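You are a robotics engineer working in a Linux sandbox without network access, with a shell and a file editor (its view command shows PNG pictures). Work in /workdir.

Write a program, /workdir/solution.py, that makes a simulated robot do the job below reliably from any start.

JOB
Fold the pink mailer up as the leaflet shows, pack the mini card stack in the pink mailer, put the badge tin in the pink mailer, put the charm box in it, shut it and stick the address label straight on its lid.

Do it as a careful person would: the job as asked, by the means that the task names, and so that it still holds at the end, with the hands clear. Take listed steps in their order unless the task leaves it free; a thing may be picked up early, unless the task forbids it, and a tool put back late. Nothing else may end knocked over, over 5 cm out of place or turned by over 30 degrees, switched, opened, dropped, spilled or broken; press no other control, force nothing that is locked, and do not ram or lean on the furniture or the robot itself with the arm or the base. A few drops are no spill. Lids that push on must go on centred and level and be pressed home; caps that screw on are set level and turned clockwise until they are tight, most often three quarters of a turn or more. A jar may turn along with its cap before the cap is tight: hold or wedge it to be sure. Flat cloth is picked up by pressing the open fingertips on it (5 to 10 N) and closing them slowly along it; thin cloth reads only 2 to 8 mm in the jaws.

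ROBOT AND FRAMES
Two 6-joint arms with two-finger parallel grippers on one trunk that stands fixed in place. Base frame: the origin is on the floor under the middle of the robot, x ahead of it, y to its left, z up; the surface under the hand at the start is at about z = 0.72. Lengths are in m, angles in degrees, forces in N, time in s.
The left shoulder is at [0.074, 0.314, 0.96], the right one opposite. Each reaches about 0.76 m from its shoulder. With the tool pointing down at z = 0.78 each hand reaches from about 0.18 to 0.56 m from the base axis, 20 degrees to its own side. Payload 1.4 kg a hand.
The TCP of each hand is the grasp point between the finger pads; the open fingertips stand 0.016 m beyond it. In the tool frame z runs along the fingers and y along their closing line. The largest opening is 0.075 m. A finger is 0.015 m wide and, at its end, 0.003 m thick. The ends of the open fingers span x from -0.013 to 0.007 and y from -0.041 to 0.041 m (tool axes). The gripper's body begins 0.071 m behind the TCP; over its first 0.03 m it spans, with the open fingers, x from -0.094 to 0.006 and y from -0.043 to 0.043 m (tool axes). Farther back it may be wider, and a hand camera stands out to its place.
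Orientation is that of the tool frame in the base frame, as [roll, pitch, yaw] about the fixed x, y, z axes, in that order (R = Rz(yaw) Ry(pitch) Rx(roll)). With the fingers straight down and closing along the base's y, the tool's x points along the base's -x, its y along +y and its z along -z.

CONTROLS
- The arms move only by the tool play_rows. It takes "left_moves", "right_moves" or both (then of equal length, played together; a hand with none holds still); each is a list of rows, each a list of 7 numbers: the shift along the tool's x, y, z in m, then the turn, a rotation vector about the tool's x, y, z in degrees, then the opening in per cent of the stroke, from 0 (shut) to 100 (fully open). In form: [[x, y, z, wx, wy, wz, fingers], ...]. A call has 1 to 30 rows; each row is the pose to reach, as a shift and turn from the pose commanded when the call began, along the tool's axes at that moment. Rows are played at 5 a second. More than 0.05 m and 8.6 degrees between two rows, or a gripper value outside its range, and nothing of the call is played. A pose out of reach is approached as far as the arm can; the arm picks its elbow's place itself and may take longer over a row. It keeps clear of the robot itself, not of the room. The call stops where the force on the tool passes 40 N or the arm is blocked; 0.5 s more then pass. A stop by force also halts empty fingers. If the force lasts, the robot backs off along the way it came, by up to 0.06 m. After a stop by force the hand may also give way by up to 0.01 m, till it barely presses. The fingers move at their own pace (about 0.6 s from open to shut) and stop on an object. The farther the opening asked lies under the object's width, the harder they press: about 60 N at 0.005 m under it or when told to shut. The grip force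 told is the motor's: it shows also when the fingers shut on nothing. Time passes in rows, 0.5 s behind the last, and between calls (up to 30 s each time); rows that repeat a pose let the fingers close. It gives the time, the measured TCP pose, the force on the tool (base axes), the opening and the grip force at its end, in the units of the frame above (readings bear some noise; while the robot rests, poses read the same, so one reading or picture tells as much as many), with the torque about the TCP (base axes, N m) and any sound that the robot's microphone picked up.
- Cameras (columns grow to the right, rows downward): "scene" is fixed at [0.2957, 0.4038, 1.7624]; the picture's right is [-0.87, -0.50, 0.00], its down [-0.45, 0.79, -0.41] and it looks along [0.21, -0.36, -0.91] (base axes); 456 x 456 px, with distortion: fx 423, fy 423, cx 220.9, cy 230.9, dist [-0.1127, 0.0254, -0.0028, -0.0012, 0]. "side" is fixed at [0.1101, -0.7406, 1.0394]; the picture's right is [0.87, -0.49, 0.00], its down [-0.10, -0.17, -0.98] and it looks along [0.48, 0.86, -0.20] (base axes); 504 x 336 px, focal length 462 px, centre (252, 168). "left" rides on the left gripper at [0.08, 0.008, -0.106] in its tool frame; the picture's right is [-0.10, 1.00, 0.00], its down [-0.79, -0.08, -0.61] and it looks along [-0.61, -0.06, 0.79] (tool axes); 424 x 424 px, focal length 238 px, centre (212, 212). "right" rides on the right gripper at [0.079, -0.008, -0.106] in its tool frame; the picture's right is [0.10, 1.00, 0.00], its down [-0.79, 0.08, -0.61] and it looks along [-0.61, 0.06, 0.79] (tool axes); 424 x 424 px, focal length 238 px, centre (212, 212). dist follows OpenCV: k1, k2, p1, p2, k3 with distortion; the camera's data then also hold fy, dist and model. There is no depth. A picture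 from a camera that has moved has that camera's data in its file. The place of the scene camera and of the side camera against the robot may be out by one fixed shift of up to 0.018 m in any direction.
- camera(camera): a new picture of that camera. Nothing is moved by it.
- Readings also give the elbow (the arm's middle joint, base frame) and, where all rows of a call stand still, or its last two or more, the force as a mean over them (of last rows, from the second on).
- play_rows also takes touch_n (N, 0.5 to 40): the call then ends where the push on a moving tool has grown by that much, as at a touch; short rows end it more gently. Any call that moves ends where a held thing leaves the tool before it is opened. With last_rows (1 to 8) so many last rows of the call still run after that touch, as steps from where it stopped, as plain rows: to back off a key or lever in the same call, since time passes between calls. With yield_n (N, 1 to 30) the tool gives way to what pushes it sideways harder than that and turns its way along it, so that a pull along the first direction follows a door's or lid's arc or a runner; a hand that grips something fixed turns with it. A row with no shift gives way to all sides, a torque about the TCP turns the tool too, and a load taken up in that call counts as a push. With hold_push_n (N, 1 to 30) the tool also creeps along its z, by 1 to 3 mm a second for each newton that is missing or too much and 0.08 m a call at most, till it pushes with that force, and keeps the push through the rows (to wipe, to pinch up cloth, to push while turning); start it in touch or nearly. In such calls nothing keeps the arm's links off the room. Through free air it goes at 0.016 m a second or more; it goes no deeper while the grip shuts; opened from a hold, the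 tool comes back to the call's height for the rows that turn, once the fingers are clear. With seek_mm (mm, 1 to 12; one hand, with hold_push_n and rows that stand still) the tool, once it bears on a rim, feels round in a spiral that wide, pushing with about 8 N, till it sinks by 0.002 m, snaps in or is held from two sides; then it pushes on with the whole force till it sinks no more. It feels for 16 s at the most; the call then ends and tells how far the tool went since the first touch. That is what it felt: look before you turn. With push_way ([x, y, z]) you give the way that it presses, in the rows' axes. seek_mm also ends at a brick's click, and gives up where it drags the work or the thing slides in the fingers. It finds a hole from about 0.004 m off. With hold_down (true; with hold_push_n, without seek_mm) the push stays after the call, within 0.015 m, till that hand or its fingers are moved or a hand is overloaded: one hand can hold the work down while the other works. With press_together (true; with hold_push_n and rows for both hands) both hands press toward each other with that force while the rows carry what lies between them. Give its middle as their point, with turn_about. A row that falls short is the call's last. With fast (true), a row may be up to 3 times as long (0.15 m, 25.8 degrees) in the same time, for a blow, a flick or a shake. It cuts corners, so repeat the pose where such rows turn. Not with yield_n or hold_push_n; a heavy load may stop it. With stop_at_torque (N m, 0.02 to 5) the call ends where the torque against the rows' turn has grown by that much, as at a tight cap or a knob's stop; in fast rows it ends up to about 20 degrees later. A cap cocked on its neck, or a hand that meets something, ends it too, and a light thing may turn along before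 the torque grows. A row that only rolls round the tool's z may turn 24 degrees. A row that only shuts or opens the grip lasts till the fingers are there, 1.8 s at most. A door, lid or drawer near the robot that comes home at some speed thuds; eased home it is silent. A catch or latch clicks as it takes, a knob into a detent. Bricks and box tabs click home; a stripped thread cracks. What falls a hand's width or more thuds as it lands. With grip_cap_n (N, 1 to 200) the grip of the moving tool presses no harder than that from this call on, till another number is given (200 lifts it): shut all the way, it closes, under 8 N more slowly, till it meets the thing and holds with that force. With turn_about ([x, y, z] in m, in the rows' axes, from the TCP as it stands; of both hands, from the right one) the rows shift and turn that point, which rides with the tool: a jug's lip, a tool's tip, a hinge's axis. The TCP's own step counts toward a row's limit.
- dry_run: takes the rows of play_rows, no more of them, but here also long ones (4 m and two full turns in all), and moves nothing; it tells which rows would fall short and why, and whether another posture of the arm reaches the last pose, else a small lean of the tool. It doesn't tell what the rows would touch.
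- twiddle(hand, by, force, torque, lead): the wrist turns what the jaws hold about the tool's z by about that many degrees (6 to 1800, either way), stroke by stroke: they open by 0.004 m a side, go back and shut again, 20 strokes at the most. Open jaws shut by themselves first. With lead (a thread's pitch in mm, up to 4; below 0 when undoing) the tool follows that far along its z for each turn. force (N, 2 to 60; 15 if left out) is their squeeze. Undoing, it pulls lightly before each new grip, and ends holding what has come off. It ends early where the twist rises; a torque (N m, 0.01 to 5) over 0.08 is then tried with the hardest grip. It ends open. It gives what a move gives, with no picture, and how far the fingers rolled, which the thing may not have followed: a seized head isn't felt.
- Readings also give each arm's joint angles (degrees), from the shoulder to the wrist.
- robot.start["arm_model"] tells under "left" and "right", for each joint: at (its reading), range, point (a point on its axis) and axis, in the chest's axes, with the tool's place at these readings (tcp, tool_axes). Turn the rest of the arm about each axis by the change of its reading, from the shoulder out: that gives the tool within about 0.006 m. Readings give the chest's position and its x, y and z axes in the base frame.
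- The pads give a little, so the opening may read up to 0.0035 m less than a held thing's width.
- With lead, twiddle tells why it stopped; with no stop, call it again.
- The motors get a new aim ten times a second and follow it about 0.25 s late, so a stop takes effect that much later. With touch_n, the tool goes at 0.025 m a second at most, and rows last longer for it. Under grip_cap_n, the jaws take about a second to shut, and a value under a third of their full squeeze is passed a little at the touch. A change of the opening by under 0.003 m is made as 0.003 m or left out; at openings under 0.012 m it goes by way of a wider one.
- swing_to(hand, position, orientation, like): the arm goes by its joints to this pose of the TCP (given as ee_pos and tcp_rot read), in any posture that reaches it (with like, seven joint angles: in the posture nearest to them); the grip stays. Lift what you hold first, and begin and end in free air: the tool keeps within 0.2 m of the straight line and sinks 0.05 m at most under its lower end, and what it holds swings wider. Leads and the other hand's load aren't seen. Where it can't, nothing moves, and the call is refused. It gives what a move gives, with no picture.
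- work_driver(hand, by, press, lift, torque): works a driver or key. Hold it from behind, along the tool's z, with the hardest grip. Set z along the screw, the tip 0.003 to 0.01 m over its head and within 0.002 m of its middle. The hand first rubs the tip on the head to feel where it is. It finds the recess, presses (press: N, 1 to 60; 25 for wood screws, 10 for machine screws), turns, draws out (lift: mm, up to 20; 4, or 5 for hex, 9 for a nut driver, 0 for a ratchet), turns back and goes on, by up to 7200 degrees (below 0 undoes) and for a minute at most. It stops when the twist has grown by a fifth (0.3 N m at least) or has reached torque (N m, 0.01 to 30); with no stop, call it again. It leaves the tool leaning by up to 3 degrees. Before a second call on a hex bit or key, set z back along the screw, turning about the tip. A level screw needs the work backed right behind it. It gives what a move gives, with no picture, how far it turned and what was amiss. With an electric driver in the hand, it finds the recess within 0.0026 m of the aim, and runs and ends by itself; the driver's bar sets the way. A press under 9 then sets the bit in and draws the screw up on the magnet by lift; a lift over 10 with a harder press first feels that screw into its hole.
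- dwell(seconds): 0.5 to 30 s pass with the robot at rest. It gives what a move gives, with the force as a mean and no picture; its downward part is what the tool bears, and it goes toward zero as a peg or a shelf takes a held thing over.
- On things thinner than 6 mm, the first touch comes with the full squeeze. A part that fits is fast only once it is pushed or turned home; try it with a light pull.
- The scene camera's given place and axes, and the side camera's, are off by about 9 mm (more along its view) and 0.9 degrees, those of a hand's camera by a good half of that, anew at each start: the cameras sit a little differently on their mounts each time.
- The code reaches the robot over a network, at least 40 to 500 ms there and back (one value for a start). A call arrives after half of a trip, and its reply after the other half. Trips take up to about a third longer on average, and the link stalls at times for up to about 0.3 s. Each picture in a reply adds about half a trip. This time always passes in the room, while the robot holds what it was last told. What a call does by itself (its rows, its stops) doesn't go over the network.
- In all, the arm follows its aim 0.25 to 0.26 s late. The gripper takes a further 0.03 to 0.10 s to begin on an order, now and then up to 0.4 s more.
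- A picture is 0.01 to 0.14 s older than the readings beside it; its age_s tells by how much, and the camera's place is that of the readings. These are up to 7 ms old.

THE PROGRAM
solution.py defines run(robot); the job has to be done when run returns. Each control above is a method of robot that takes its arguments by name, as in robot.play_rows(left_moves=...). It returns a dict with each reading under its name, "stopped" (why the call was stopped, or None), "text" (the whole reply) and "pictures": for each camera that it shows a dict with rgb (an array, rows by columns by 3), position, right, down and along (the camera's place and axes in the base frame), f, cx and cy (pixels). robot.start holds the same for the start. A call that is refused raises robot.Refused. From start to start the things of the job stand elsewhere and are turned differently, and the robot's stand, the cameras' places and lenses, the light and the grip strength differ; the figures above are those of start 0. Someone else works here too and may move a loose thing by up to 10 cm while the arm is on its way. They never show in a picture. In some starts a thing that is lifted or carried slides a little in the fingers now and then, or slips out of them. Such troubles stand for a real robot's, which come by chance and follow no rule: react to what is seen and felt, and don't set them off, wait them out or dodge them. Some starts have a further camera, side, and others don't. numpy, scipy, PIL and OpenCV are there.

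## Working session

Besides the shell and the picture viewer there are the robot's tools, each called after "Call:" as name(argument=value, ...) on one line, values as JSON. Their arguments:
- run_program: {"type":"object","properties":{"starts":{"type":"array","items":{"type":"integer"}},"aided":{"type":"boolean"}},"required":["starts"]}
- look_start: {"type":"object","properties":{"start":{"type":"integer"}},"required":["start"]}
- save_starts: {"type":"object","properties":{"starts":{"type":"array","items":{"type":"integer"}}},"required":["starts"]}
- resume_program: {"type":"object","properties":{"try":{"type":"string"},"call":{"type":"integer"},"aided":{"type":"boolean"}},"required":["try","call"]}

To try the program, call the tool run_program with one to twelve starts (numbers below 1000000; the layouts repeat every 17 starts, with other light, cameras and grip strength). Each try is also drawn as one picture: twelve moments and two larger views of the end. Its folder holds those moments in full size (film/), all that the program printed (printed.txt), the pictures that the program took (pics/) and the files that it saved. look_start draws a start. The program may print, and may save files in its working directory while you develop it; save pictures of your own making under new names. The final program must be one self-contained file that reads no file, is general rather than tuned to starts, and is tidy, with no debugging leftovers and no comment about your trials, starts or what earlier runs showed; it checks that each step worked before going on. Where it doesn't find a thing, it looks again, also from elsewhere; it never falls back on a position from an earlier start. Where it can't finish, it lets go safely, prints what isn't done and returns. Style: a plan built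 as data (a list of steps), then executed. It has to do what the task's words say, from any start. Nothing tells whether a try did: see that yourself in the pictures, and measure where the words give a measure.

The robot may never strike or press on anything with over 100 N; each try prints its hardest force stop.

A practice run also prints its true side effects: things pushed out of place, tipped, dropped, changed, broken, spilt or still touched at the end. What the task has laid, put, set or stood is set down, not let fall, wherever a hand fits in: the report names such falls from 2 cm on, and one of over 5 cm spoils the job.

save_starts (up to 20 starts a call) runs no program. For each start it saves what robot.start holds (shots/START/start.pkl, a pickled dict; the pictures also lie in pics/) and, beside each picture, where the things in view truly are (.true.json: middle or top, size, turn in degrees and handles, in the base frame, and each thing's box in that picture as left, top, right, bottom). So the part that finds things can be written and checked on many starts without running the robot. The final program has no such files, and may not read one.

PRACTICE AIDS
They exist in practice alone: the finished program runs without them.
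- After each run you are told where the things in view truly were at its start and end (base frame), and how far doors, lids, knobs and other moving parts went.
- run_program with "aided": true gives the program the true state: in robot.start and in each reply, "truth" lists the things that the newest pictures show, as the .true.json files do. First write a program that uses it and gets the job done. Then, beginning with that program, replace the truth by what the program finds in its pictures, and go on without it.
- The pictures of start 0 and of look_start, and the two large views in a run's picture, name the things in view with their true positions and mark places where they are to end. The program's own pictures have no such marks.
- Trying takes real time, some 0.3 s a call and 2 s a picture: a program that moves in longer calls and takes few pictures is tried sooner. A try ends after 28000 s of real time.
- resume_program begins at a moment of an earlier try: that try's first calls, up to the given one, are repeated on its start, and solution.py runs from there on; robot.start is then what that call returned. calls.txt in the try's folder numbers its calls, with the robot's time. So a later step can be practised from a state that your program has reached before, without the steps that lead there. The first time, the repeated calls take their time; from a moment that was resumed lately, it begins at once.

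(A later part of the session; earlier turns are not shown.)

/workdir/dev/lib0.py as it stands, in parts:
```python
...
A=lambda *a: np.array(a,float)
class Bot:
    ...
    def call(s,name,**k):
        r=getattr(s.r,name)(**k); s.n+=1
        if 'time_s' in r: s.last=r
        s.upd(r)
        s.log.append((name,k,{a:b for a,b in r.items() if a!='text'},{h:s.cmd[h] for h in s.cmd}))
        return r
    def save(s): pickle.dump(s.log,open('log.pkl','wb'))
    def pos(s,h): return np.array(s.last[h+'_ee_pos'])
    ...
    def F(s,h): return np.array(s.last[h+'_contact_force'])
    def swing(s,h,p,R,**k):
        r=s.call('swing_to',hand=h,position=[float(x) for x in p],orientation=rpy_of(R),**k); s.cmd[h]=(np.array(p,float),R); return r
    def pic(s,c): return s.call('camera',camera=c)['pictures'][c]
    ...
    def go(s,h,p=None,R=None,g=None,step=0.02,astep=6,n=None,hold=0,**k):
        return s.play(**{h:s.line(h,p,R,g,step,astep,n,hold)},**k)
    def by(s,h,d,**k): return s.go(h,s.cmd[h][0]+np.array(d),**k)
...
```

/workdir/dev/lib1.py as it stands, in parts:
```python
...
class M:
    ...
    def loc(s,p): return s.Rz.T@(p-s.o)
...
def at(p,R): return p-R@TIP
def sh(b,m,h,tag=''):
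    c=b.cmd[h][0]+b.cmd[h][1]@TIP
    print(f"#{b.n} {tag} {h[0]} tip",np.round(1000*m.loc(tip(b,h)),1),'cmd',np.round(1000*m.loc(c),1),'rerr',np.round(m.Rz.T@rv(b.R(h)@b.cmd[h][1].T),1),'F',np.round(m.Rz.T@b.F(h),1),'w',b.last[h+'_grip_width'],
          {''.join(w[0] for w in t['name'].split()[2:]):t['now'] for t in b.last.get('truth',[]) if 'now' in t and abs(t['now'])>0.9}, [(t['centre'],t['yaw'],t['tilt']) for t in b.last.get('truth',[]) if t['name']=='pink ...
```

```bash
cd /workdir && ls dev runs && cat dev/lib0.py dev/kin.py dev/lib1.py
```

```text
dev:
e1.py
e2.py
e3.py
e4.py
e5.py
kin.py
lib0.py
lib1.py
mk.py
t1.py

runs:
002_start0
003_start0
004_start0
005_start6
006_start6
007_start23
007_start40
007_start6
008_start6
009_start6
010_start6
011_start6
012_start6
import numpy as np, pickle, time, cv2
from scipy.spatial.transform import Rotation as Rot
np.set_printoptions(precision=4, suppress=True, linewidth=200)
def R_of(rpy): return Rot.from_euler('xyz',rpy,degrees=True).as_matrix()
def rpy_of(R): return Rot.from_matrix(R).as_euler('xyz',degrees=True).tolist()
def rot(ax,a): return Rot.from_euler(ax,a,degrees=True).as_matrix()
def rv(R): return np.degrees(Rot.from_matrix(R).as_rotvec())
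def fromrv(v): return Rot.from_rotvec(np.radians(v)).as_matrix()
DOWN=R_of([180,0,180])
A=lambda *a: np.array(a,float)
class Bot:
    def __init__(s,robot):
        s.r=robot; s.last=robot.start; s.log=[]; s.n=0
        s.cmd={h:(np.array(s.last[h+'_ee_pos']),R_of(s.last[h+'_tcp_rot'])) for h in('left','right')}
        s.g={h:min(100,s.last[h+'_grip_width']/0.00075) for h in('left','right')}
        s.truth={}; s.upd(robot.start)
    def upd(s,r):
        for t in r.get('truth') or []: s.truth[t['name'].replace('pink mailer ','')]=t
    def call(s,name,**k):
        r=getattr(s.r,name)(**k); s.n+=1
        if 'time_s' in r: s.last=r
        s.upd(r)
        s.log.append((name,k,{a:b for a,b in r.items() if a!='text'},{h:s.cmd[h] for h in s.cmd}))
        return r
    def save(s): pickle.dump(s.log,open('log.pkl','wb'))
    def pos(s,h): return np.array(s.last[h+'_ee_pos'])
    def R(s,h): return R_of(s.last[h+'_tcp_rot'])
    def F(s,h): return np.array(s.last[h+'_contact_force'])
    def swing(s,h,p,R,**k):
        r=s.call('swing_to',hand=h,position=[float(x) for x in p],orientation=rpy_of(R),**k); s.cmd[h]=(np.array(p,float),R); return r
    def pic(s,c): return s.call('camera',camera=c)['pictures'][c]
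    def rows(s,h,poses):
        p0,R0=s.cmd[h]
        return [[*map(float,R0.T@(p-p0)),*map(float,rv(R0.T@R)),float(g)] for p,R,g in poses]
    def line(s,h,p=None,R=None,g=None,step=0.02,astep=6,n=None,hold=0):
        p0,R0=s.cmd[h]; p=p0 if p is None else np.array(p,float); R=R0 if R is None else R; g=s.g[h] if g is None else g
        w=rv(R0.T@R)
        n=n or max(1,int(np.ceil(max(np.linalg.norm(p-p0)/step,np.linalg.norm(w)/astep))))
        return [(p0+(p-p0)*k/n,R0@fromrv(w*k/n),g) for k in range(1,n+1)]+[(p,R,g)]*hold
    def play(s,**k):
        P={h:k.pop(h) for h in('left','right') if h in k}
        n=max(len(v) for v in P.values())
        for h in P: P[h]=P[h]+[P[h][-1]]*(n-len(P[h]))
        for i in range(0,n,30):
            r=s.call('play_rows',**{h+'_moves':s.rows(h,P[h][i:i+30]) for h in P},**k)
            for h in P:
                e=P[h][i:i+30][-1]; s.cmd[h]=(e[0],e[1]); s.g[h]=e[2]
            if r['stopped']:
                print('   STOP',r['stopped'])
                for h in P: s.cmd[h]=(s.pos(h),s.R(h))
                break
        return r
    def go(s,h,p=None,R=None,g=None,step=0.02,astep=6,n=None,hold=0,**k):
        return s.play(**{h:s.line(h,p,R,g,step,astep,n,hold)},**k)
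    def by(s,h,d,**k): return s.go(h,s.cmd[h][0]+np.array(d),**k)
    def show(s,h,tag=''):
        print(f"#{s.n} t={s.last['time_s']} {tag} {h[0]} p",s.pos(h),'err',np.round(1000*(s.pos(h)-s.cmd[h][0]),1),'rerr',np.round(rv(s.R(h)@s.cmd[h][1].T),1),'F',s.F(h),'w',s.last[h+'_grip_width'])
    def angles(s,tag=''):
        m=s.truth['pink mailer']
        print('   ',tag,'mailer',m['centre'],m['yaw'],m['tilt'],{''.join(w[0] for w in n.split()):t['now'] for n,t in s.truth.items() if 'now' in t and abs(t['now'])>0.9})
class Chain:
    """Arm kinematics from robot.start['arm_model']."""
    def __init__(s, m, chest):
        k=[0,1,3,4,5,6]
        s.at=np.array(m['at'])[k]; s.lim=np.array(m['range'])[k]
        s.pt=np.array(m['point'])[k]+chest; s.ax=np.array(m['axis'])[k]; s.ax/=np.linalg.norm(s.ax,axis=1)[:,None]
        s.tcp=np.array(m['tcp'])+chest; s.R0=Rot.from_matrix(np.array(m['tool_axes']).T).as_matrix()
        s.K=np.array([[[0,-a[2],a[1]],[a[2],0,-a[0]],[-a[1],a[0],0]] for a in s.ax]); s.K2=s.K@s.K
    def fk(s,q,full=False):
        R=np.eye(3); t=np.zeros(3); P=[];W=[]
        d=np.radians(q-s.at)
        for i in range(6):
            P.append(R@s.pt[i]+t); W.append(R@s.ax[i])
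            Ri=np.eye(3)+np.sin(d[i])*s.K[i]+(1-np.cos(d[i]))*s.K2[i]
            t=t+R@(s.pt[i]-Ri@s.pt[i]); R=R@Ri
        p=R@s.tcp+t; Rt=R@s.R0
        if not full: return p,Rt
        P=np.array(P);W=np.array(W)
        return p,Rt,np.vstack([np.cross(W,p-P).T,W.T]),P
    def ik(s,p,R,q=None,margin=0,it=60):
        if q is None:
            d=p-s.pt[0]; az=np.degrees(np.arctan2(d[1],d[0]))
            q=np.array([az*s.ax[0][2],40,80,40,90,0.])
        q=np.array(q,float)
        for _ in range(it):
            pc,Rc,J,_p=s.fk(q,True)
            e=np.r_[p-pc,0.2*Rot.from_matrix(R@Rc.T).as_rotvec()]; J[3:]*=0.2
            if np.linalg.norm(e)<1e-4: break
            dq=np.degrees(np.linalg.solve(J.T@J+1e-4*np.eye(6),J.T@e))
            q=np.clip(q+dq*min(1,25/np.abs(dq).max()),s.lim[:,0]+margin,s.lim[:,1]-margin)
        return q,np.linalg.norm(e)
def toolR(fin, lean=0, side=0):
    """Tool down, fin pointing to azimuth `fin`; lean>0 tips the fingers toward the fin's azimuth; side>0 tips them to the left of it."""
    return rot('z',fin)@rot('x',side)@rot('y',-lean)@DOWN
TIP=A(0.001,0,0.016)
class M:
    def __init__(s,b):
        m=b.truth['pink mailer']; s.o=A(m['centre'][0],m['centre'][1],0.72); s.az=m['yaw']+90; s.Rz=rot('z',s.az)
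    def p(s,x,y,z): return s.o+s.Rz@A(x,y,z)
    def v(s,x,y,z): return s.Rz@A(x,y,z)
    def loc(s,p): return s.Rz.T@(p-s.o)
    def R(s,fin,lean=0,side=0): return toolR(s.az+fin,lean,side)
def tip(b,h): return b.pos(h)+b.R(h)@TIP
def at(p,R): return p-R@TIP
def sh(b,m,h,tag=''):
    c=b.cmd[h][0]+b.cmd[h][1]@TIP
    print(f"#{b.n} {tag} {h[0]} tip",np.round(1000*m.loc(tip(b,h)),1),'cmd',np.round(1000*m.loc(c),1),'rerr',np.round(m.Rz.T@rv(b.R(h)@b.cmd[h][1].T),1),'F',np.round(m.Rz.T@b.F(h),1),'w',b.last[h+'_grip_width'],
          {''.join(w[0] for w in t['name'].split()[2:]):t['now'] for t in b.last.get('truth',[]) if 'now' in t and abs(t['now'])>0.9}, [(t['centre'],t['yaw'],t['tilt']) for t in b.last.get('truth',[]) if t['name']=='pink mailer'], b.last.get('sound') or '')
```

View /workdir/start0/pics/000_scene.png

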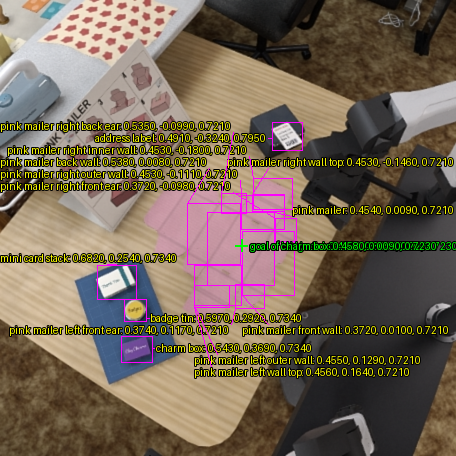

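```bash
cd /workdir && cat dev/e5.py dev/e4.py; ls v; ls runs/012_start6 runs/012_start6/film; python3 -c "
import json
d=json.load(open('shots/6/pics/000_scene.true.json'))
for t in (d if isinstance(d,list) else d.get('things',d)): print(t)
"
```

```text
def run(robot):
    b=Bot(robot); t0=time.time(); m=M(b); L,Rt='right','left'
    RL=m.R(0)
    off=A(0.007,0,0.016)
    b.swing(L,at(m.p(-0.07,-0.04,0.03),RL),RL)
    b.go(L,at(m.p(-0.07,-0.04,-0.03),RL),g=0,step=0.008); sh(b,m,L)
    ang=lambda: max(t['now'] for t in b.last['truth'] if 'now' in t)
    first=True
    for lean,seq in ((3,(20,45,70)),(3,(40,70)),(-6,(20,45,70)),(10,(20,45,70))):
        R=m.R(90,lean,0); print('lean',lean)
        P=lambda y,z: m.p(-0.078,-y+dy,z)-R@off
        dy=-0.010
        if first: b.swing(Rt,P(-0.137,0.03),R)
        else: b.go(Rt,P(-0.137,0.02),R)
        first=False
        b.go(Rt,P(-0.137,-0.005),R,g=0,step=0.008); sh(b,m,Rt,'down')
        z0=m.loc(b.pos(Rt)+b.R(Rt)@off)[2]
        b.go(Rt,P(-0.103,z0+0.001),step=0.007); sh(b,m,Rt,'in')
        def arc(a,d=0.027): return (P(-0.085-(0.045-d)*np.cos(np.radians(a)),z0+(0.045-0.3*d)*np.sin(np.radians(a))+0.007),R,0)
        b.play(left=[arc(a) for a in seq]); sh(b,m,Rt,'arc')
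        if ang()<5:
            b.go(Rt,P(-0.137,0.03),R); sh(b,m,Rt,'out')
        if ang()>5: break
    if ang()<5: return
    b.go(Rt,P(-0.09,0.025),step=0.007); sh(b,m,Rt,'on')
    b.go(Rt,P(-0.08,0.025),step=0.007); sh(b,m,Rt,'on')
    b.go(Rt,P(-0.14,0.015),step=0.02); sh(b,m,Rt,'back')
    b.call('dwell',seconds=2); sh(b,m,Rt,'wait')
    b.play(left=[(P(*x),R,0) for x in ((-0.14,0.006),(-0.12,0.006),(-0.10,0.008),(-0.08,0.02),(-0.06,0.028))]); sh(b,m,Rt,'on')
    b.go(Rt,P(-0.14,0.015),step=0.02); sh(b,m,Rt,'back')
    b.go(Rt,P(-0.09,0.02),step=0.02);b.go(Rt,P(-0.05,0.012),step=0.01); sh(b,m,Rt,'on')
    b.go(Rt,P(-0.14,0.015),step=0.02); sh(b,m,Rt,'back')
    b.call('dwell',seconds=2); sh(b,m,Rt,'wait')
    b.pic('side')
    print('real',time.time()-t0, time.time())
    b.save()
def run(robot):
    b=Bot(robot); t0=time.time(); m=M(b); L,Rt='left','right'
    RL=m.R(-10)
    b.swing(L,at(m.p(-0.02,0.05,0.08),RL),RL)
    b.go(L,at(m.p(-0.02,0.05,-0.035),RL),g=0,step=0.015,hold=1); sh(b,m,L)
    first=True
    for name,R,g,off in (('inner10',m.R(0,0,10),100,A(0.001,-0.0375,0.016)),('inner0',m.R(0,0,3),40,A(0.001,-0.015,0.016)),('inner25',m.R(0,0,25),100,A(0.001,-0.0375,0.016)),('closed0',m.R(0,0,0),0,TIP),('xface',m.R(-85,3,0),0,A(0.007,0,0.016))):
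        print(name)
        P=lambda y,z: m.p(-0.03,y,z)-R@off
        if first or name=='xface': b.swing(Rt,P(-0.228,0.05),R)
        else: b.go(Rt,P(-0.228,0.04),R,g=g)
        first=False
        b.go(Rt,P(-0.228,-0.007),R,g=g,step=0.012,hold=1); sh(b,m,Rt,'down')
        b.go(Rt,P(-0.203,-0.005),step=0.005); sh(b,m,Rt,'in')
        for z in (0.004,0.009,0.014,0.025):
            b.go(Rt,P(-0.203,z),step=0.003); sh(b,m,Rt,'up')
        b.go(Rt,P(-0.24,0.03)); sh(b,m,Rt,'out')
    print('real',time.time()-t0)
    b.save()
a.png
b.png
c.png
runs/012_start6:
calls.txt
film
film.png
pics
printed.txt
solution.py

runs/012_start6/film:
00_0s.png
01_6s.png
02_6s.png
03_11s.png
04_17s.png
05_17s.png
06_22s.png
07_22s.png
08_29s.png
09_35s.png
10_35s.png
11_35s.png
{'name': 'pink mailer', 'centre': [0.379, 0.035, 0.721], 'size': [0.176, 0.103, 0.003], 'yaw': -98.0, 'tilt': 0, 'foot_top_z': [0.72, 0.723], 'box': [212, 232, 289, 298]}
{'name': 'mini card stack', 'centre': [0.535, 0.41, 0.734], 'size': [0.085, 0.054, 0.016], 'yaw': 20.0, 'tilt': 0, 'foot_top_z': [0.726, 0.742], 'box': [77, 286, 118, 322]}
{'name': 'pink mailer inside', 'top': [0.383, 0.034, 0.723], 'size': [0.132, 0.076], 'yaw': -98.0}
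{'name': 'badge tin', 'centre': [0.579, 0.329, 0.734], 'size': [0.052, 0.052, 0.016], 'yaw': 6.0, 'tilt': 0, 'foot_top_z': [0.726, 0.742], 'box': [103, 261, 125, 281]}
{'name': 'charm box', 'centre': [0.576, 0.234, 0.734], 'size': [0.062, 0.042, 0.016], 'yaw': 11.0, 'tilt': 0, 'foot_top_z': [0.726, 0.742], 'box': [131, 237, 159, 265]}
{'name': 'address label', 'centre': [0.458, -0.385, 0.795], 'size': [0.054, 0.078, 0.0], 'yaw': -66.0, 'tilt': 0, 'foot_top_z': [0.795, 0.796], 'box': [335, 131, 368, 159]}
{'name': 'pink mailer right front ear', 'centre': [0.284, -0.061, 0.721], 'handles': [[0.285, -0.078, 0.721]], 'moves': 'turns', 'axis': [-0.99, 0.13, 0.0], 'pivot': [0.285, -0.038, 0.721], 'now': -0.0, 'shut_open': [90.0, 0.0], 'box': [288, 258, 311, 284]}
{'name': 'pink mailer front wall', 'centre': [0.297, 0.046, 0.721], 'moves': 'turns', 'axis': [0.13, 0.99, 0.0], 'pivot': [0.328, 0.042, 0.721], 'now': 0.0, 'shut_open': [90.0, 0.0], 'box': [233, 265, 300, 319]}
{'name': 'pink mailer right outer wall', 'centre': [0.363, -0.084, 0.721], 'moves': 'turns', 'axis': [-0.99, 0.13, 0.0], 'pivot': [0.367, -0.053, 0.721], 'now': -0.0, 'shut_open': [90.0, 0.0], 'box': [268, 227, 302, 264]}
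{'name': 'pink mailer right wall top', 'centre': [0.358, -0.118, 0.721], 'moves': 'turns', 'axis': [-0.99, 0.13, 0.0], 'pivot': [0.359, -0.115, 0.721], 'now': -0.0, 'shut_open': [90.0, 0.0]}
{'name': 'pink mailer right inner wall', 'centre': [0.354, -0.152, 0.721], 'handles': [[0.351, -0.175, 0.721]], 'moves': 'turns', 'axis': [-0.99, 0.13, 0.0], 'pivot': [0.358, -0.122, 0.721], 'now': -0.0, 'shut_open': [90.0, 0.0], 'box': [301, 235, 315, 250]}
{'name': 'pink mailer right back ear', 'centre': [0.445, -0.082, 0.721], 'handles': [[0.439, -0.099, 0.721]], 'moves': 'turns', 'axis': [-0.99, 0.13, 0.0], 'pivot': [0.451, -0.06, 0.721], 'now': 0.0, 'shut_open': [90.0, 0.0], 'box': [255, 211, 280, 232]}
{'name': 'pink mailer back wall', 'centre': [0.461, 0.024, 0.721], 'moves': 'turns', 'axis': [-0.13, -0.99, 0.0], 'pivot': [0.43, 0.028, 0.721], 'now': -0.0, 'shut_open': [90.0, 0.0], 'box': [200, 214, 267, 263]}
{'name': 'pink mailer left front ear', 'centre': [0.312, 0.152, 0.721], 'handles': [[0.318, 0.169, 0.721]], 'moves': 'turns', 'axis': [0.99, -0.13, 0.0], 'pivot': [0.307, 0.13, 0.721], 'now': -0.0, 'shut_open': [90.0, 0.0], 'box': [218, 299, 244, 322]}
{'name': 'pink mailer left outer wall', 'centre': [0.395, 0.154, 0.721], 'moves': 'turns', 'axis': [0.99, -0.13, 0.0], 'pivot': [0.391, 0.123, 0.721], 'now': -0.0, 'shut_open': [90.0, 0.0], 'box': [190, 264, 232, 311]}
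{'name': 'pink mailer right lid wing', 'centre': [0.528, -0.086, 0.721], 'handles': [[0.535, -0.11, 0.721]], 'moves': 'turns', 'axis': [-0.99, 0.13, 0.0], 'pivot': [0.53, -0.063, 0.721], 'now': 0.0, 'shut_open': [90.0, 0.0], 'box': [235, 185, 260, 215]}
```

View /workdir/runs/012_start6/film.png

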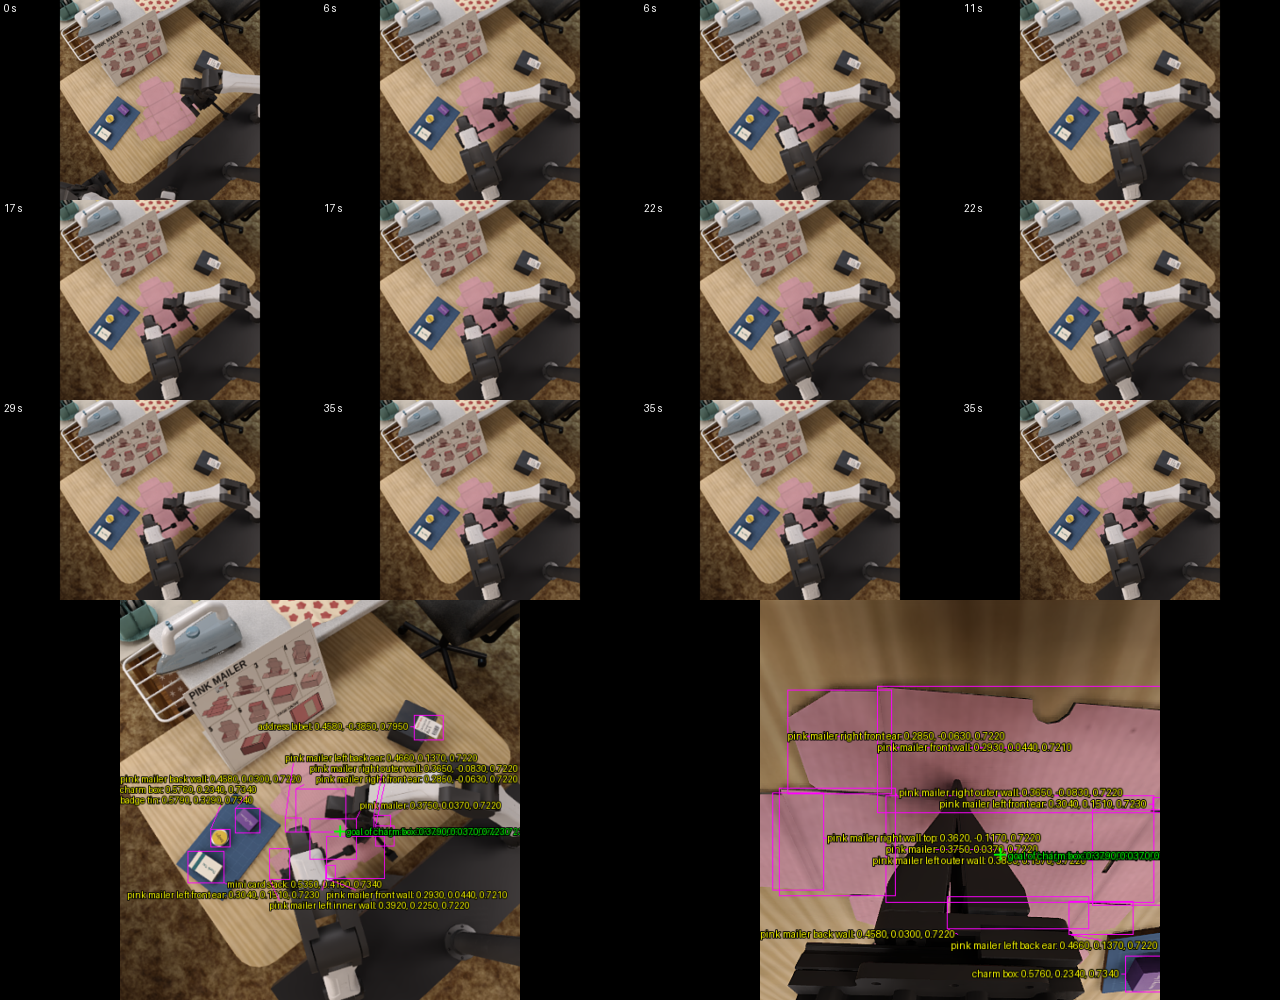

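```bash
cd /workdir && cat runs/012_start6/printed.txt | head -60; cat runs/012_start6/calls.txt | head -50; ls runs/003_start0/pics runs/004_start0/pics
```

```text
#2  r tip [-67.1 -37.6   1.7] cmd [-70. -40. -30.] rerr [ 0.4 -0.1  0.1] F [ 0.1 -5.5 17.3] w 0.0 {} [([0.379, 0.035, 0.721], -98.0, 0)] 
lean 3
#4 down l tip [-75.6 132.1   1.7] cmd [-78.  133.   -4.7] rerr [-0.3 -0.4 -0.1] F [-1.5  1.1  6.4] w 0.0 {} [([0.379, 0.035, 0.721], -98.0, 0)] 
#5 in l tip [-75.7 125.3   2.9] cmd [-78.   99.    2.7] rerr [ 5.4 -0.6  1.5] F [-1.5  8.5  4. ] w 0.0 {} [([0.379, 0.035, 0.721], -98.0, 0)] 
#6 arc l tip [-80.5  93.   38.2] cmd [-78.   87.1  43.4] rerr [ 1.2  0.5 -0.1] F [ 0.9  0.4 -2.4] w 0.0 {} [([0.378, 0.036, 0.722], -97.0, 0)] 
#7 out l tip [-77.7 133.9  29.4] cmd [-78.  133.   30.3] rerr [0.9 0.1 0. ] F [ 2.7 -0.3 -1.2] w 0.0 {} [([0.378, 0.036, 0.722], -97.0, 0)] 
lean 3
#9 down l tip [-75.2 133.9   1.9] cmd [-78.  133.   -4.7] rerr [ 0.7 -0.6  0.1] F [-0.4  1.4  6.7] w 0.0 {} [([0.378, 0.036, 0.722], -97.0, 0)] 
#10 in l tip [-76.5 125.    2.8] cmd [-78.   99.    2.8] rerr [ 5.2 -0.7  1.5] F [-0.2  8.1  3. ] w 0.0 {} [([0.378, 0.036, 0.722], -97.0, 0)] 
#11 arc l tip [-80.8  92.6  38.6] cmd [-78.   87.1  43.5] rerr [ 1.3  0.5 -0.2] F [-1.6  0.8 -1.1] w 0.0 {} [([0.377, 0.036, 0.722], -96.0, 0)] 
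#12 out l tip [-77.4 134.2  29.9] cmd [-78.  133.   30.3] rerr [ 0.9 -0.1 -0. ] F [ 1.6 -0.3  0.3] w 0.0 {} [([0.377, 0.036, 0.722], -96.0, 0)] 
lean -6
#14 down l tip [-73.9 133.2   1.8] cmd [-78.  133.   -5.6] rerr [ 0.7 -0.5  0.2] F [-0.6  0.7  8. ] w 0.0 {} [([0.377, 0.036, 0.722], -96.0, 0)] 
#15 in l tip [-73.9 125.7   2.2] cmd [-78.   99.    2.7] rerr [ 5.1 -0.5  1.9] F [-1.2  9.2  6.7] w 0.0 {} [([0.377, 0.036, 0.722], -96.0, 0)] 
#16 arc l tip [-81.7  93.1  37.7] cmd [-78.   87.1  43.4] rerr [1.  0.5 0.1] F [ 0.   0.  -2.1] w 0.0 {'lfe': 1.0} [([0.376, 0.036, 0.722], -96.0, 0)] 
#17 out l tip [-74.2 134.4  33.5] cmd [-78.  133.   29.4] rerr [ 0.5 -0.8  0.1] F [0.1 0.1 1.1] w 0.0 {'lfe': 1.0} [([0.376, 0.036, 0.722], -96.0, 0)] 
lean 10
#19 down l tip [-74.4 130.9   2.4] cmd [-78.  132.9  -4. ] rerr [-0.7 -0.7  0.1] F [0.2 0.1 4.6] w 0.0 {} [([0.376, 0.037, 0.722], -96.0, 0)] 
#20 in l tip [-75.5 123.5   3. ] cmd [-78.   98.9   3.5] rerr [ 4.7 -1.1  1.4] F [-0.3  6.6  1.9] w 0.0 {} [([0.376, 0.037, 0.722], -96.0, 0)] 
#21 arc l tip [-80.7  92.1  38.8] cmd [-78.   87.1  44.2] rerr [ 0.9  0.4 -0.2] F [-0.7  0.6 -1.5] w 0.0 {'lfe': 3.0} [([0.375, 0.037, 0.722], -95.0, 0)] 
#22 out l tip [-77.9 132.2  29.2] cmd [-78.  132.9  31. ] rerr [ 0.5  0.2 -0.1] F [ 1.4 -1.6 -1.2] w 0.0 {'lfe': 3.0} [([0.375, 0.037, 0.722], -95.0, 0)] 
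1 1.2 s swing_to
2 3.6 s play_rows
3 5.5 s swing_to
4 7.4 s play_rows
5 9.2 s play_rows
6 10.7 s play_rows
7 12.1 s play_rows
8 13.1 s play_rows
9 14.7 s play_rows
10 16.6 s play_rows
11 17.8 s play_rows
12 19.2 s play_rows
13 20.5 s play_rows
14 22.1 s play_rows
15 24.1 s play_rows
16 25.6 s play_rows
17 27.0 s play_rows
18 28.5 s play_rows
19 30.2 s play_rows
20 32.0 s play_rows
21 33.4 s play_rows
22 34.9 s play_rows
runs/003_start0/pics:
000_left.json
000_left.png
000_right.json
000_right.png
000_scene.json
000_scene.png
000_side.json
000_side.png
081_right.json
081_right.png
082_side.json
082_side.png

runs/004_start0/pics:
000_left.json
000_left.png
000_right.json
000_right.png
000_scene.json
000_scene.png
000_side.json
000_side.png
003_side.json
003_side.png
007_side.json
007_side.png
010_side.json
010_side.png
014_side.json
014_side.png
020_right.json
020_right.png
026_right.json
026_right.png
029_right.json
029_right.png
031_right.json
031_right.png
```

```bash
cd /workdir && cat > dev/e6.py <<'EOF'
def run(robot):
    b=Bot(robot); t0=time.time(); m=M(b); print('T0',t0)
    H,W='left','right'
    RL=m.R(20,0,0)
    b.swing(H,at(m.p(0.0,0.05,0.03),RL),RL)
    b.go(H,at(m.p(0.0,0.05,-0.035),RL),g=60,step=0.008); sh(b,m,H)
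    off=A(0.007,0,0.016)
    def ang(n): return b.truth[n]['now']
    def pr(tag,names,U,hinge):
        t=m.loc(b.pos(W)+b.R(W)@off); c=m.loc(b.cmd[W][0]+b.cmd[W][1]@off); F=m.Rz.T@b.F(W)
        print(f"#{b.n} {tag} u{1000*(t@U-hinge):.1f} z{1000*t[2]:.1f} c{1000*(c@U-hinge):.0f},{1000*c[2]:.0f} F{F@U:.1f},{F[2]:.1f}",[ang(n) for n in names])
        return t@U-hinge,t[2]
    def scoop(names,U,V,v,hinge,L,fin,tries,good):
        def P(u,z,lean):
            R=m.R(fin,lean); return (m.p(*(U*(hinge+u)+V*v+A(0,0,z)))-R@off,R,0)
        p,R,_=P(L+0.022,0.03,9); b.swing(W,p,R)
        for k in range(tries):
            b.go(W,*P(L+0.022,0.02,9)); b.go(W,*P(L+0.018,-0.005,9),step=0.008); _,z0=pr('down',names,U,hinge)
            b.go(W,*P(L-0.022,z0+0.001,9),step=0.008); ue,_=pr('in',names,U,hinge)
            for z,lean in ((0.006,3),(0.009,-6),(0.012,-15),(0.016,-25),(0.022,-32),(0.032,-32)):
                b.go(W,*P(ue-0.018-z*z/L/2,z0+z,lean),step=0.004,astep=5); pr('up',names,U,hinge)
                if z>0.011 and sum(ang(n) for n in names)<2.5: break
            if sum(ang(n) for n in names)>good: return P,ue-L,z0
            b.go(W,*P(L,0.035,0)); pr('out',names,U,hinge)
    names=['front wall'];U=A(-1,0,0)
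    r=scoop(names,U,A(0,1,0),-0.04,0.0515,0.062,160,3,12)
    if r:
        P,du,z0=r
        for a in (45,90,120,150):
            for aa in ((a-20,a) if a<100 else (80,a-20,a)):
                rr=0.04; b.go(W,*P(du-0.004+rr*np.cos(np.radians(aa)),z0+rr*np.sin(np.radians(aa)),-30 if aa<60 else -15),step=0.012); pr('fold%d'%aa,names,U,0.0515)
            b.go(W,*P(du+0.06,z0+0.025,-20),step=0.02); pr('rel',names,U,0.0515)
        b.call('dwell',seconds=3); pr('rel',names,U,0.0515)
        b.go(W,*P(0.07,0.1,0))
    names=['right outer wall','right wall top','right inner wall'];U=A(0,-1,0)
    b.by(W,(0,0,0.05))
    r=scoop(names,U,A(1,0,0),-0.025,0.088,0.132,-75,2,15)
    if r:
        P,du,z0=r
        for u,z in ((0.105,0.045),(0.09,0.045),(0.075,0.045),(0.06,0.045),(0.13,0.02),(0.08,0.02),(0.05,0.03),(0.02,0.04),(0.0,0.04),(0.10,0.03)):
            b.go(W,*P(du+u,z0+z,-30),step=0.012); pr('fold',names,U,0.088)
    b.pic('side'); b.pic('right')
    print('real',time.time()-t0, time.time())
    b.save()
EOF
python3 dev/mk.py lib0.py kin.py lib1.py e6.py; cat dev/mk.py
```

```text
import sys,os
d=os.path.dirname(os.path.abspath(__file__))
open(d+'/../solution.py','w').write('\n\n'.join(open(os.path.join(d,f)).read() for f in sys.argv[1:]))
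```

Call:
run_program(starts=[6,23], aided=true)

```text
start 6: the program crashed; ended at 5 s after 3 calls; force stops 0; side effects: swap box is still touched; picture: runs/013_start6/film.png
truly, at the start (base frame, m): pink mailer middle [0.379, 0.035, 0.721], turned -98.0 degrees; mini card stack middle [0.535, 0.41, 0.734], turned 20.0 degrees; pink mailer inside top [0.383, 0.034, 0.723], turned -98.0 degrees; badge tin middle [0.579, 0.329, 0.734], turned 6.0 degrees; charm box middle [0.576, 0.234, 0.734], turned 11.0 degrees; address label middle [0.458, -0.385, 0.795], turned -66.0 degrees; pink mailer right front ear middle [0.284, -0.061, 0.721], turned to -0.0 degrees (shut 90.0, open 0.0); pink mailer front wall middle [0.297, 0.046, 0.721], turned to 0.0 degrees (shut 90.0, open 0.0); pink mailer right outer wall middle [0.363, -0.084, 0.721], turned to -0.0 degrees (shut 90.0, open 0.0); pink mailer right wall top middle [0.358, -0.118, 0.721], turned to -0.0 degrees (shut 90.0, open 0.0); pink mailer right inner wall middle [0.354, -0.152, 0.721], turned to -0.0 degrees (shut 90.0, open 0.0); pink mailer right back ear middle [0.445, -0.082, 0.721], turned to 0.0 degrees (shut 90.0, open 0.0); pink mailer back wall middle [0.461, 0.024, 0.721], turned to -0.0 degrees (shut 90.0, open 0.0); pink mailer left front ear middle [0.312, 0.152, 0.721], turned to -0.0 degrees (shut 90.0, open 0.0); pink mailer left outer wall middle [0.395, 0.154, 0.721], turned to -0.0 degrees (shut 90.0, open 0.0); pink mailer right lid wing middle [0.528, -0.086, 0.721], turned to 0.0 degrees (shut 90.0, open 0.0)
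truly, at the end (base frame, m): pink mailer middle [0.379, 0.035, 0.721], turned -98.0 degrees; mini card stack middle [0.535, 0.41, 0.734], turned 20.0 degrees; pink mailer inside top [0.383, 0.034, 0.723], turned -98.0 degrees; badge tin middle [0.579, 0.329, 0.734], turned 6.0 degrees; charm box middle [0.576, 0.234, 0.734], turned 11.0 degrees; address label middle [0.458, -0.385, 0.795], turned -66.0 degrees; pink mailer left outer wall middle [0.395, 0.154, 0.721], turned to 0.0 degrees (shut 90.0, open 0.0); pink mailer left back ear middle [0.474, 0.131, 0.721], turned to 0.0 degrees (shut 90.0, open 0.0); pink mailer back wall middle [0.461, 0.024, 0.721], turned to 0.0 degrees (shut 90.0, open 0.0); pink mailer left wall top middle [0.399, 0.188, 0.722], turned to -0.0 degrees (shut 90.0, open 0.0); pink mailer left front ear middle [0.312, 0.152, 0.721], turned to 0.0 degrees (shut 90.0, open 0.0); pink mailer front wall middle [0.297, 0.046, 0.721], turned to 0.0 degrees (shut 90.0, open 0.0); pink mailer left inner wall middle [0.404, 0.222, 0.722], turned to -0.0 degrees (shut 90.0, open 0.0); pink mailer left lid wing middle [0.555, 0.112, 0.722], turned to 0.0 degrees (shut 90.0, open 0.0); pink mailer lid middle [0.542, 0.013, 0.722], turned to -0.0 degrees (shut 90.0, open 0.0); pink mailer right outer wall middle [0.363, -0.084, 0.721], turned to 0.0 degrees (shut 90.0, open 0.0)
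truly, parts that move: pink mailer right front ear turns from 90 (shut) to 0 (open) degrees: -0 at the start, -0 to -0 on the way, -0 at the end; pink mailer front wall turns from 90 (shut) to 0 (open) degrees: 0 at the start, 0 to 0 on the way, 0 at the end; pink mailer right outer wall turns from 90 (shut) to 0 (open) degrees: -0 at the start, -0 to -0 on the way, 0 at the end; pink mailer right wall top turns from 90 (shut) to 0 (open) degrees: -0 at the start, -0 to -0 on the way, -0 at the end; pink mailer right inner wall turns from 90 (shut) to 0 (open) degrees: -0 at the start, -0 to -0 on the way, -0 at the end; pink mailer right back ear turns from 90 (shut) to 0 (open) degrees: 0 at the start, 0 to 0 on the way, 0 at the end; pink mailer back wall turns from 90 (shut) to 0 (open) degrees: -0 at the start, -0 to -0 on the way, 0 at the end; pink mailer left front ear turns from 90 (shut) to 0 (open) degrees: -0 at the start, -0 to -0 on the way, 0 at the end
T0 1798280378.28872
#2  l tip [ 2.3 44.8  0.8] cmd [ -0.  50. -35.] rerr [-1.6  0.4 -0.6] F [-2.7  2.  15.6] w 0.0447 {} [([0.379, 0.035, 0.721], -98.0, 0)] 
Traceback (most recent call last):
  File "solution.py", line 140, in run
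    r=scoop(names,U,A(0,1,0),-0.04,0.0515,0.062,160,3,12)
  File "solution.py", line 130, in scoop
    p,R,_=P(L+0.022,0.03,9); b.swing(W,p,R)
                             ~~~~~~~^^^^^^^
  File "solution.py", line 30, in swing
    r=s.call('swing_to',hand=h,position=[float(x) for x in p],orientation=rpy_of(R),**k); s.cmd[h]=(np.array(p,float),R); return r
  File "solution.py", line 20, in call
    r=getattr(s.r,name)(**k); s.n+=1
Refused: it found no way there; nothing moved

start 23: the program crashed; ended at 4 s after 3 calls; force stops 0; side effects: swap box is still touched; picture: runs/013_start23/film.png
truly, at the start (base frame, m): pink mailer middle [0.379, 0.035, 0.721], turned -98.0 degrees; mini card stack middle [0.535, 0.41, 0.734], turned 20.0 degrees; pink mailer inside top [0.383, 0.034, 0.723], turned -98.0 degrees; badge tin middle [0.579, 0.329, 0.734], turned 6.0 degrees; charm box middle [0.576, 0.234, 0.734], turned 11.0 degrees; address label middle [0.458, -0.385, 0.795], turned -66.0 degrees; pink mailer right front ear middle [0.284, -0.061, 0.721], turned to -0.0 degrees (shut 90.0, open 0.0); pink mailer front wall middle [0.297, 0.046, 0.721], turned to 0.0 degrees (shut 90.0, open 0.0); pink mailer right outer wall middle [0.363, -0.084, 0.721], turned to -0.0 degrees (shut 90.0, open 0.0); pink mailer right wall top middle [0.358, -0.118, 0.721], turned to -0.0 degrees (shut 90.0, open 0.0); pink mailer right inner wall middle [0.354, -0.152, 0.721], turned to -0.0 degrees (shut 90.0, open 0.0); pink mailer right back ear middle [0.445, -0.082, 0.721], turned to 0.0 degrees (shut 90.0, open 0.0); pink mailer back wall middle [0.461, 0.024, 0.721], turned to -0.0 degrees (shut 90.0, open 0.0); pink mailer left front ear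 middle [0.312, 0.152, 0.721], turned to -0.0 degrees (shut 90.0, open 0.0); pink mailer left outer wall middle [0.395, 0.154, 0.721], turned to -0.0 degrees (shut 90.0, open 0.0); pink mailer right lid wing middle [0.528, -0.086, 0.721], turned to 0.0 degrees (shut 90.0, open 0.0)
truly, at the end (base frame, m): pink mailer middle [0.379, 0.035, 0.721], turned -98.0 degrees; mini card stack middle [0.535, 0.41, 0.734], turned 20.0 degrees; pink mailer inside top [0.383, 0.034, 0.723], turned -98.0 degrees; badge tin middle [0.579, 0.329, 0.734], turned 6.0 degrees; charm box middle [0.576, 0.234, 0.734], turned 11.0 degrees; address label middle [0.458, -0.385, 0.795], turned -66.0 degrees; pink mailer left outer wall middle [0.395, 0.154, 0.721], turned to 0.0 degrees (shut 90.0, open 0.0); pink mailer left back ear middle [0.474, 0.131, 0.721], turned to 0.0 degrees (shut 90.0, open 0.0); pink mailer left wall top middle [0.399, 0.188, 0.722], turned to -0.0 degrees (shut 90.0, open 0.0); pink mailer back wall middle [0.461, 0.024, 0.721], turned to 0.0 degrees (shut 90.0, open 0.0); pink mailer left front ear middle [0.312, 0.152, 0.721], turned to 0.0 degrees (shut 90.0, open 0.0); pink mailer front wall middle [0.297, 0.046, 0.721], turned to 0.0 degrees (shut 90.0, open 0.0); pink mailer left inner wall middle [0.404, 0.222, 0.722], turned to -0.0 degrees (shut 90.0, open 0.0); pink mailer left lid wing middle [0.555, 0.112, 0.722], turned to 0.0 degrees (shut 90.0, open 0.0); pink mailer lid middle [0.542, 0.013, 0.722], turned to -0.0 degrees (shut 90.0, open 0.0); pink mailer right outer wall middle [0.363, -0.084, 0.721], turned to 0.0 degrees (shut 90.0, open 0.0)
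truly, parts that move: pink mailer right front ear turns from 90 (shut) to 0 (open) degrees: -0 at the start, -0 to -0 on the way, -0 at the end; pink mailer front wall turns from 90 (shut) to 0 (open) degrees: 0 at the start, 0 to 0 on the way, 0 at the end; pink mailer right outer wall turns from 90 (shut) to 0 (open) degrees: -0 at the start, -0 to -0 on the way, 0 at the end; pink mailer right wall top turns from 90 (shut) to 0 (open) degrees: -0 at the start, -0 to -0 on the way, -0 at the end; pink mailer right inner wall turns from 90 (shut) to 0 (open) degrees: -0 at the start, -0 to -0 on the way, -0 at the end; pink mailer right back ear turns from 90 (shut) to 0 (open) degrees: 0 at the start, 0 to 0 on the way, 0 at the end; pink mailer back wall turns from 90 (shut) to 0 (open) degrees: -0 at the start, -0 to -0 on the way, 0 at the end; pink mailer left front ear turns from 90 (shut) to 0 (open) degrees: -0 at the start, -0 to -0 on the way, 0 at the end
T0 1798280378.0238657
#2  l tip [ 1.2 46.3  1. ] cmd [ -0.  50. -35.] rerr [-1.1  0.6 -0.3] F [-4.5  2.6 14.9] w 0.0447 {} [([0.379, 0.035, 0.721], -98.0, 0)] 
Traceback (most recent call last):
  File "solution.py", line 140, in run
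    r=scoop(names,U,A(0,1,0),-0.04,0.0515,0.062,160,3,12)
  File "solution.py", line 130, in scoop
    p,R,_=P(L+0.022,0.03,9); b.swing(W,p,R)
                             ~~~~~~~^^^^^^^
  File "solution.py", line 30, in swing
    r=s.call('swing_to',hand=h,position=[float(x) for x in p],orientation=rpy_of(R),**k); s.cmd[h]=(np.array(p,float),R); return r
  File "solution.py", line 20, in call
    r=getattr(s.r,name)(**k); s.n+=1
Refused: it found no way there; nothing moved
```

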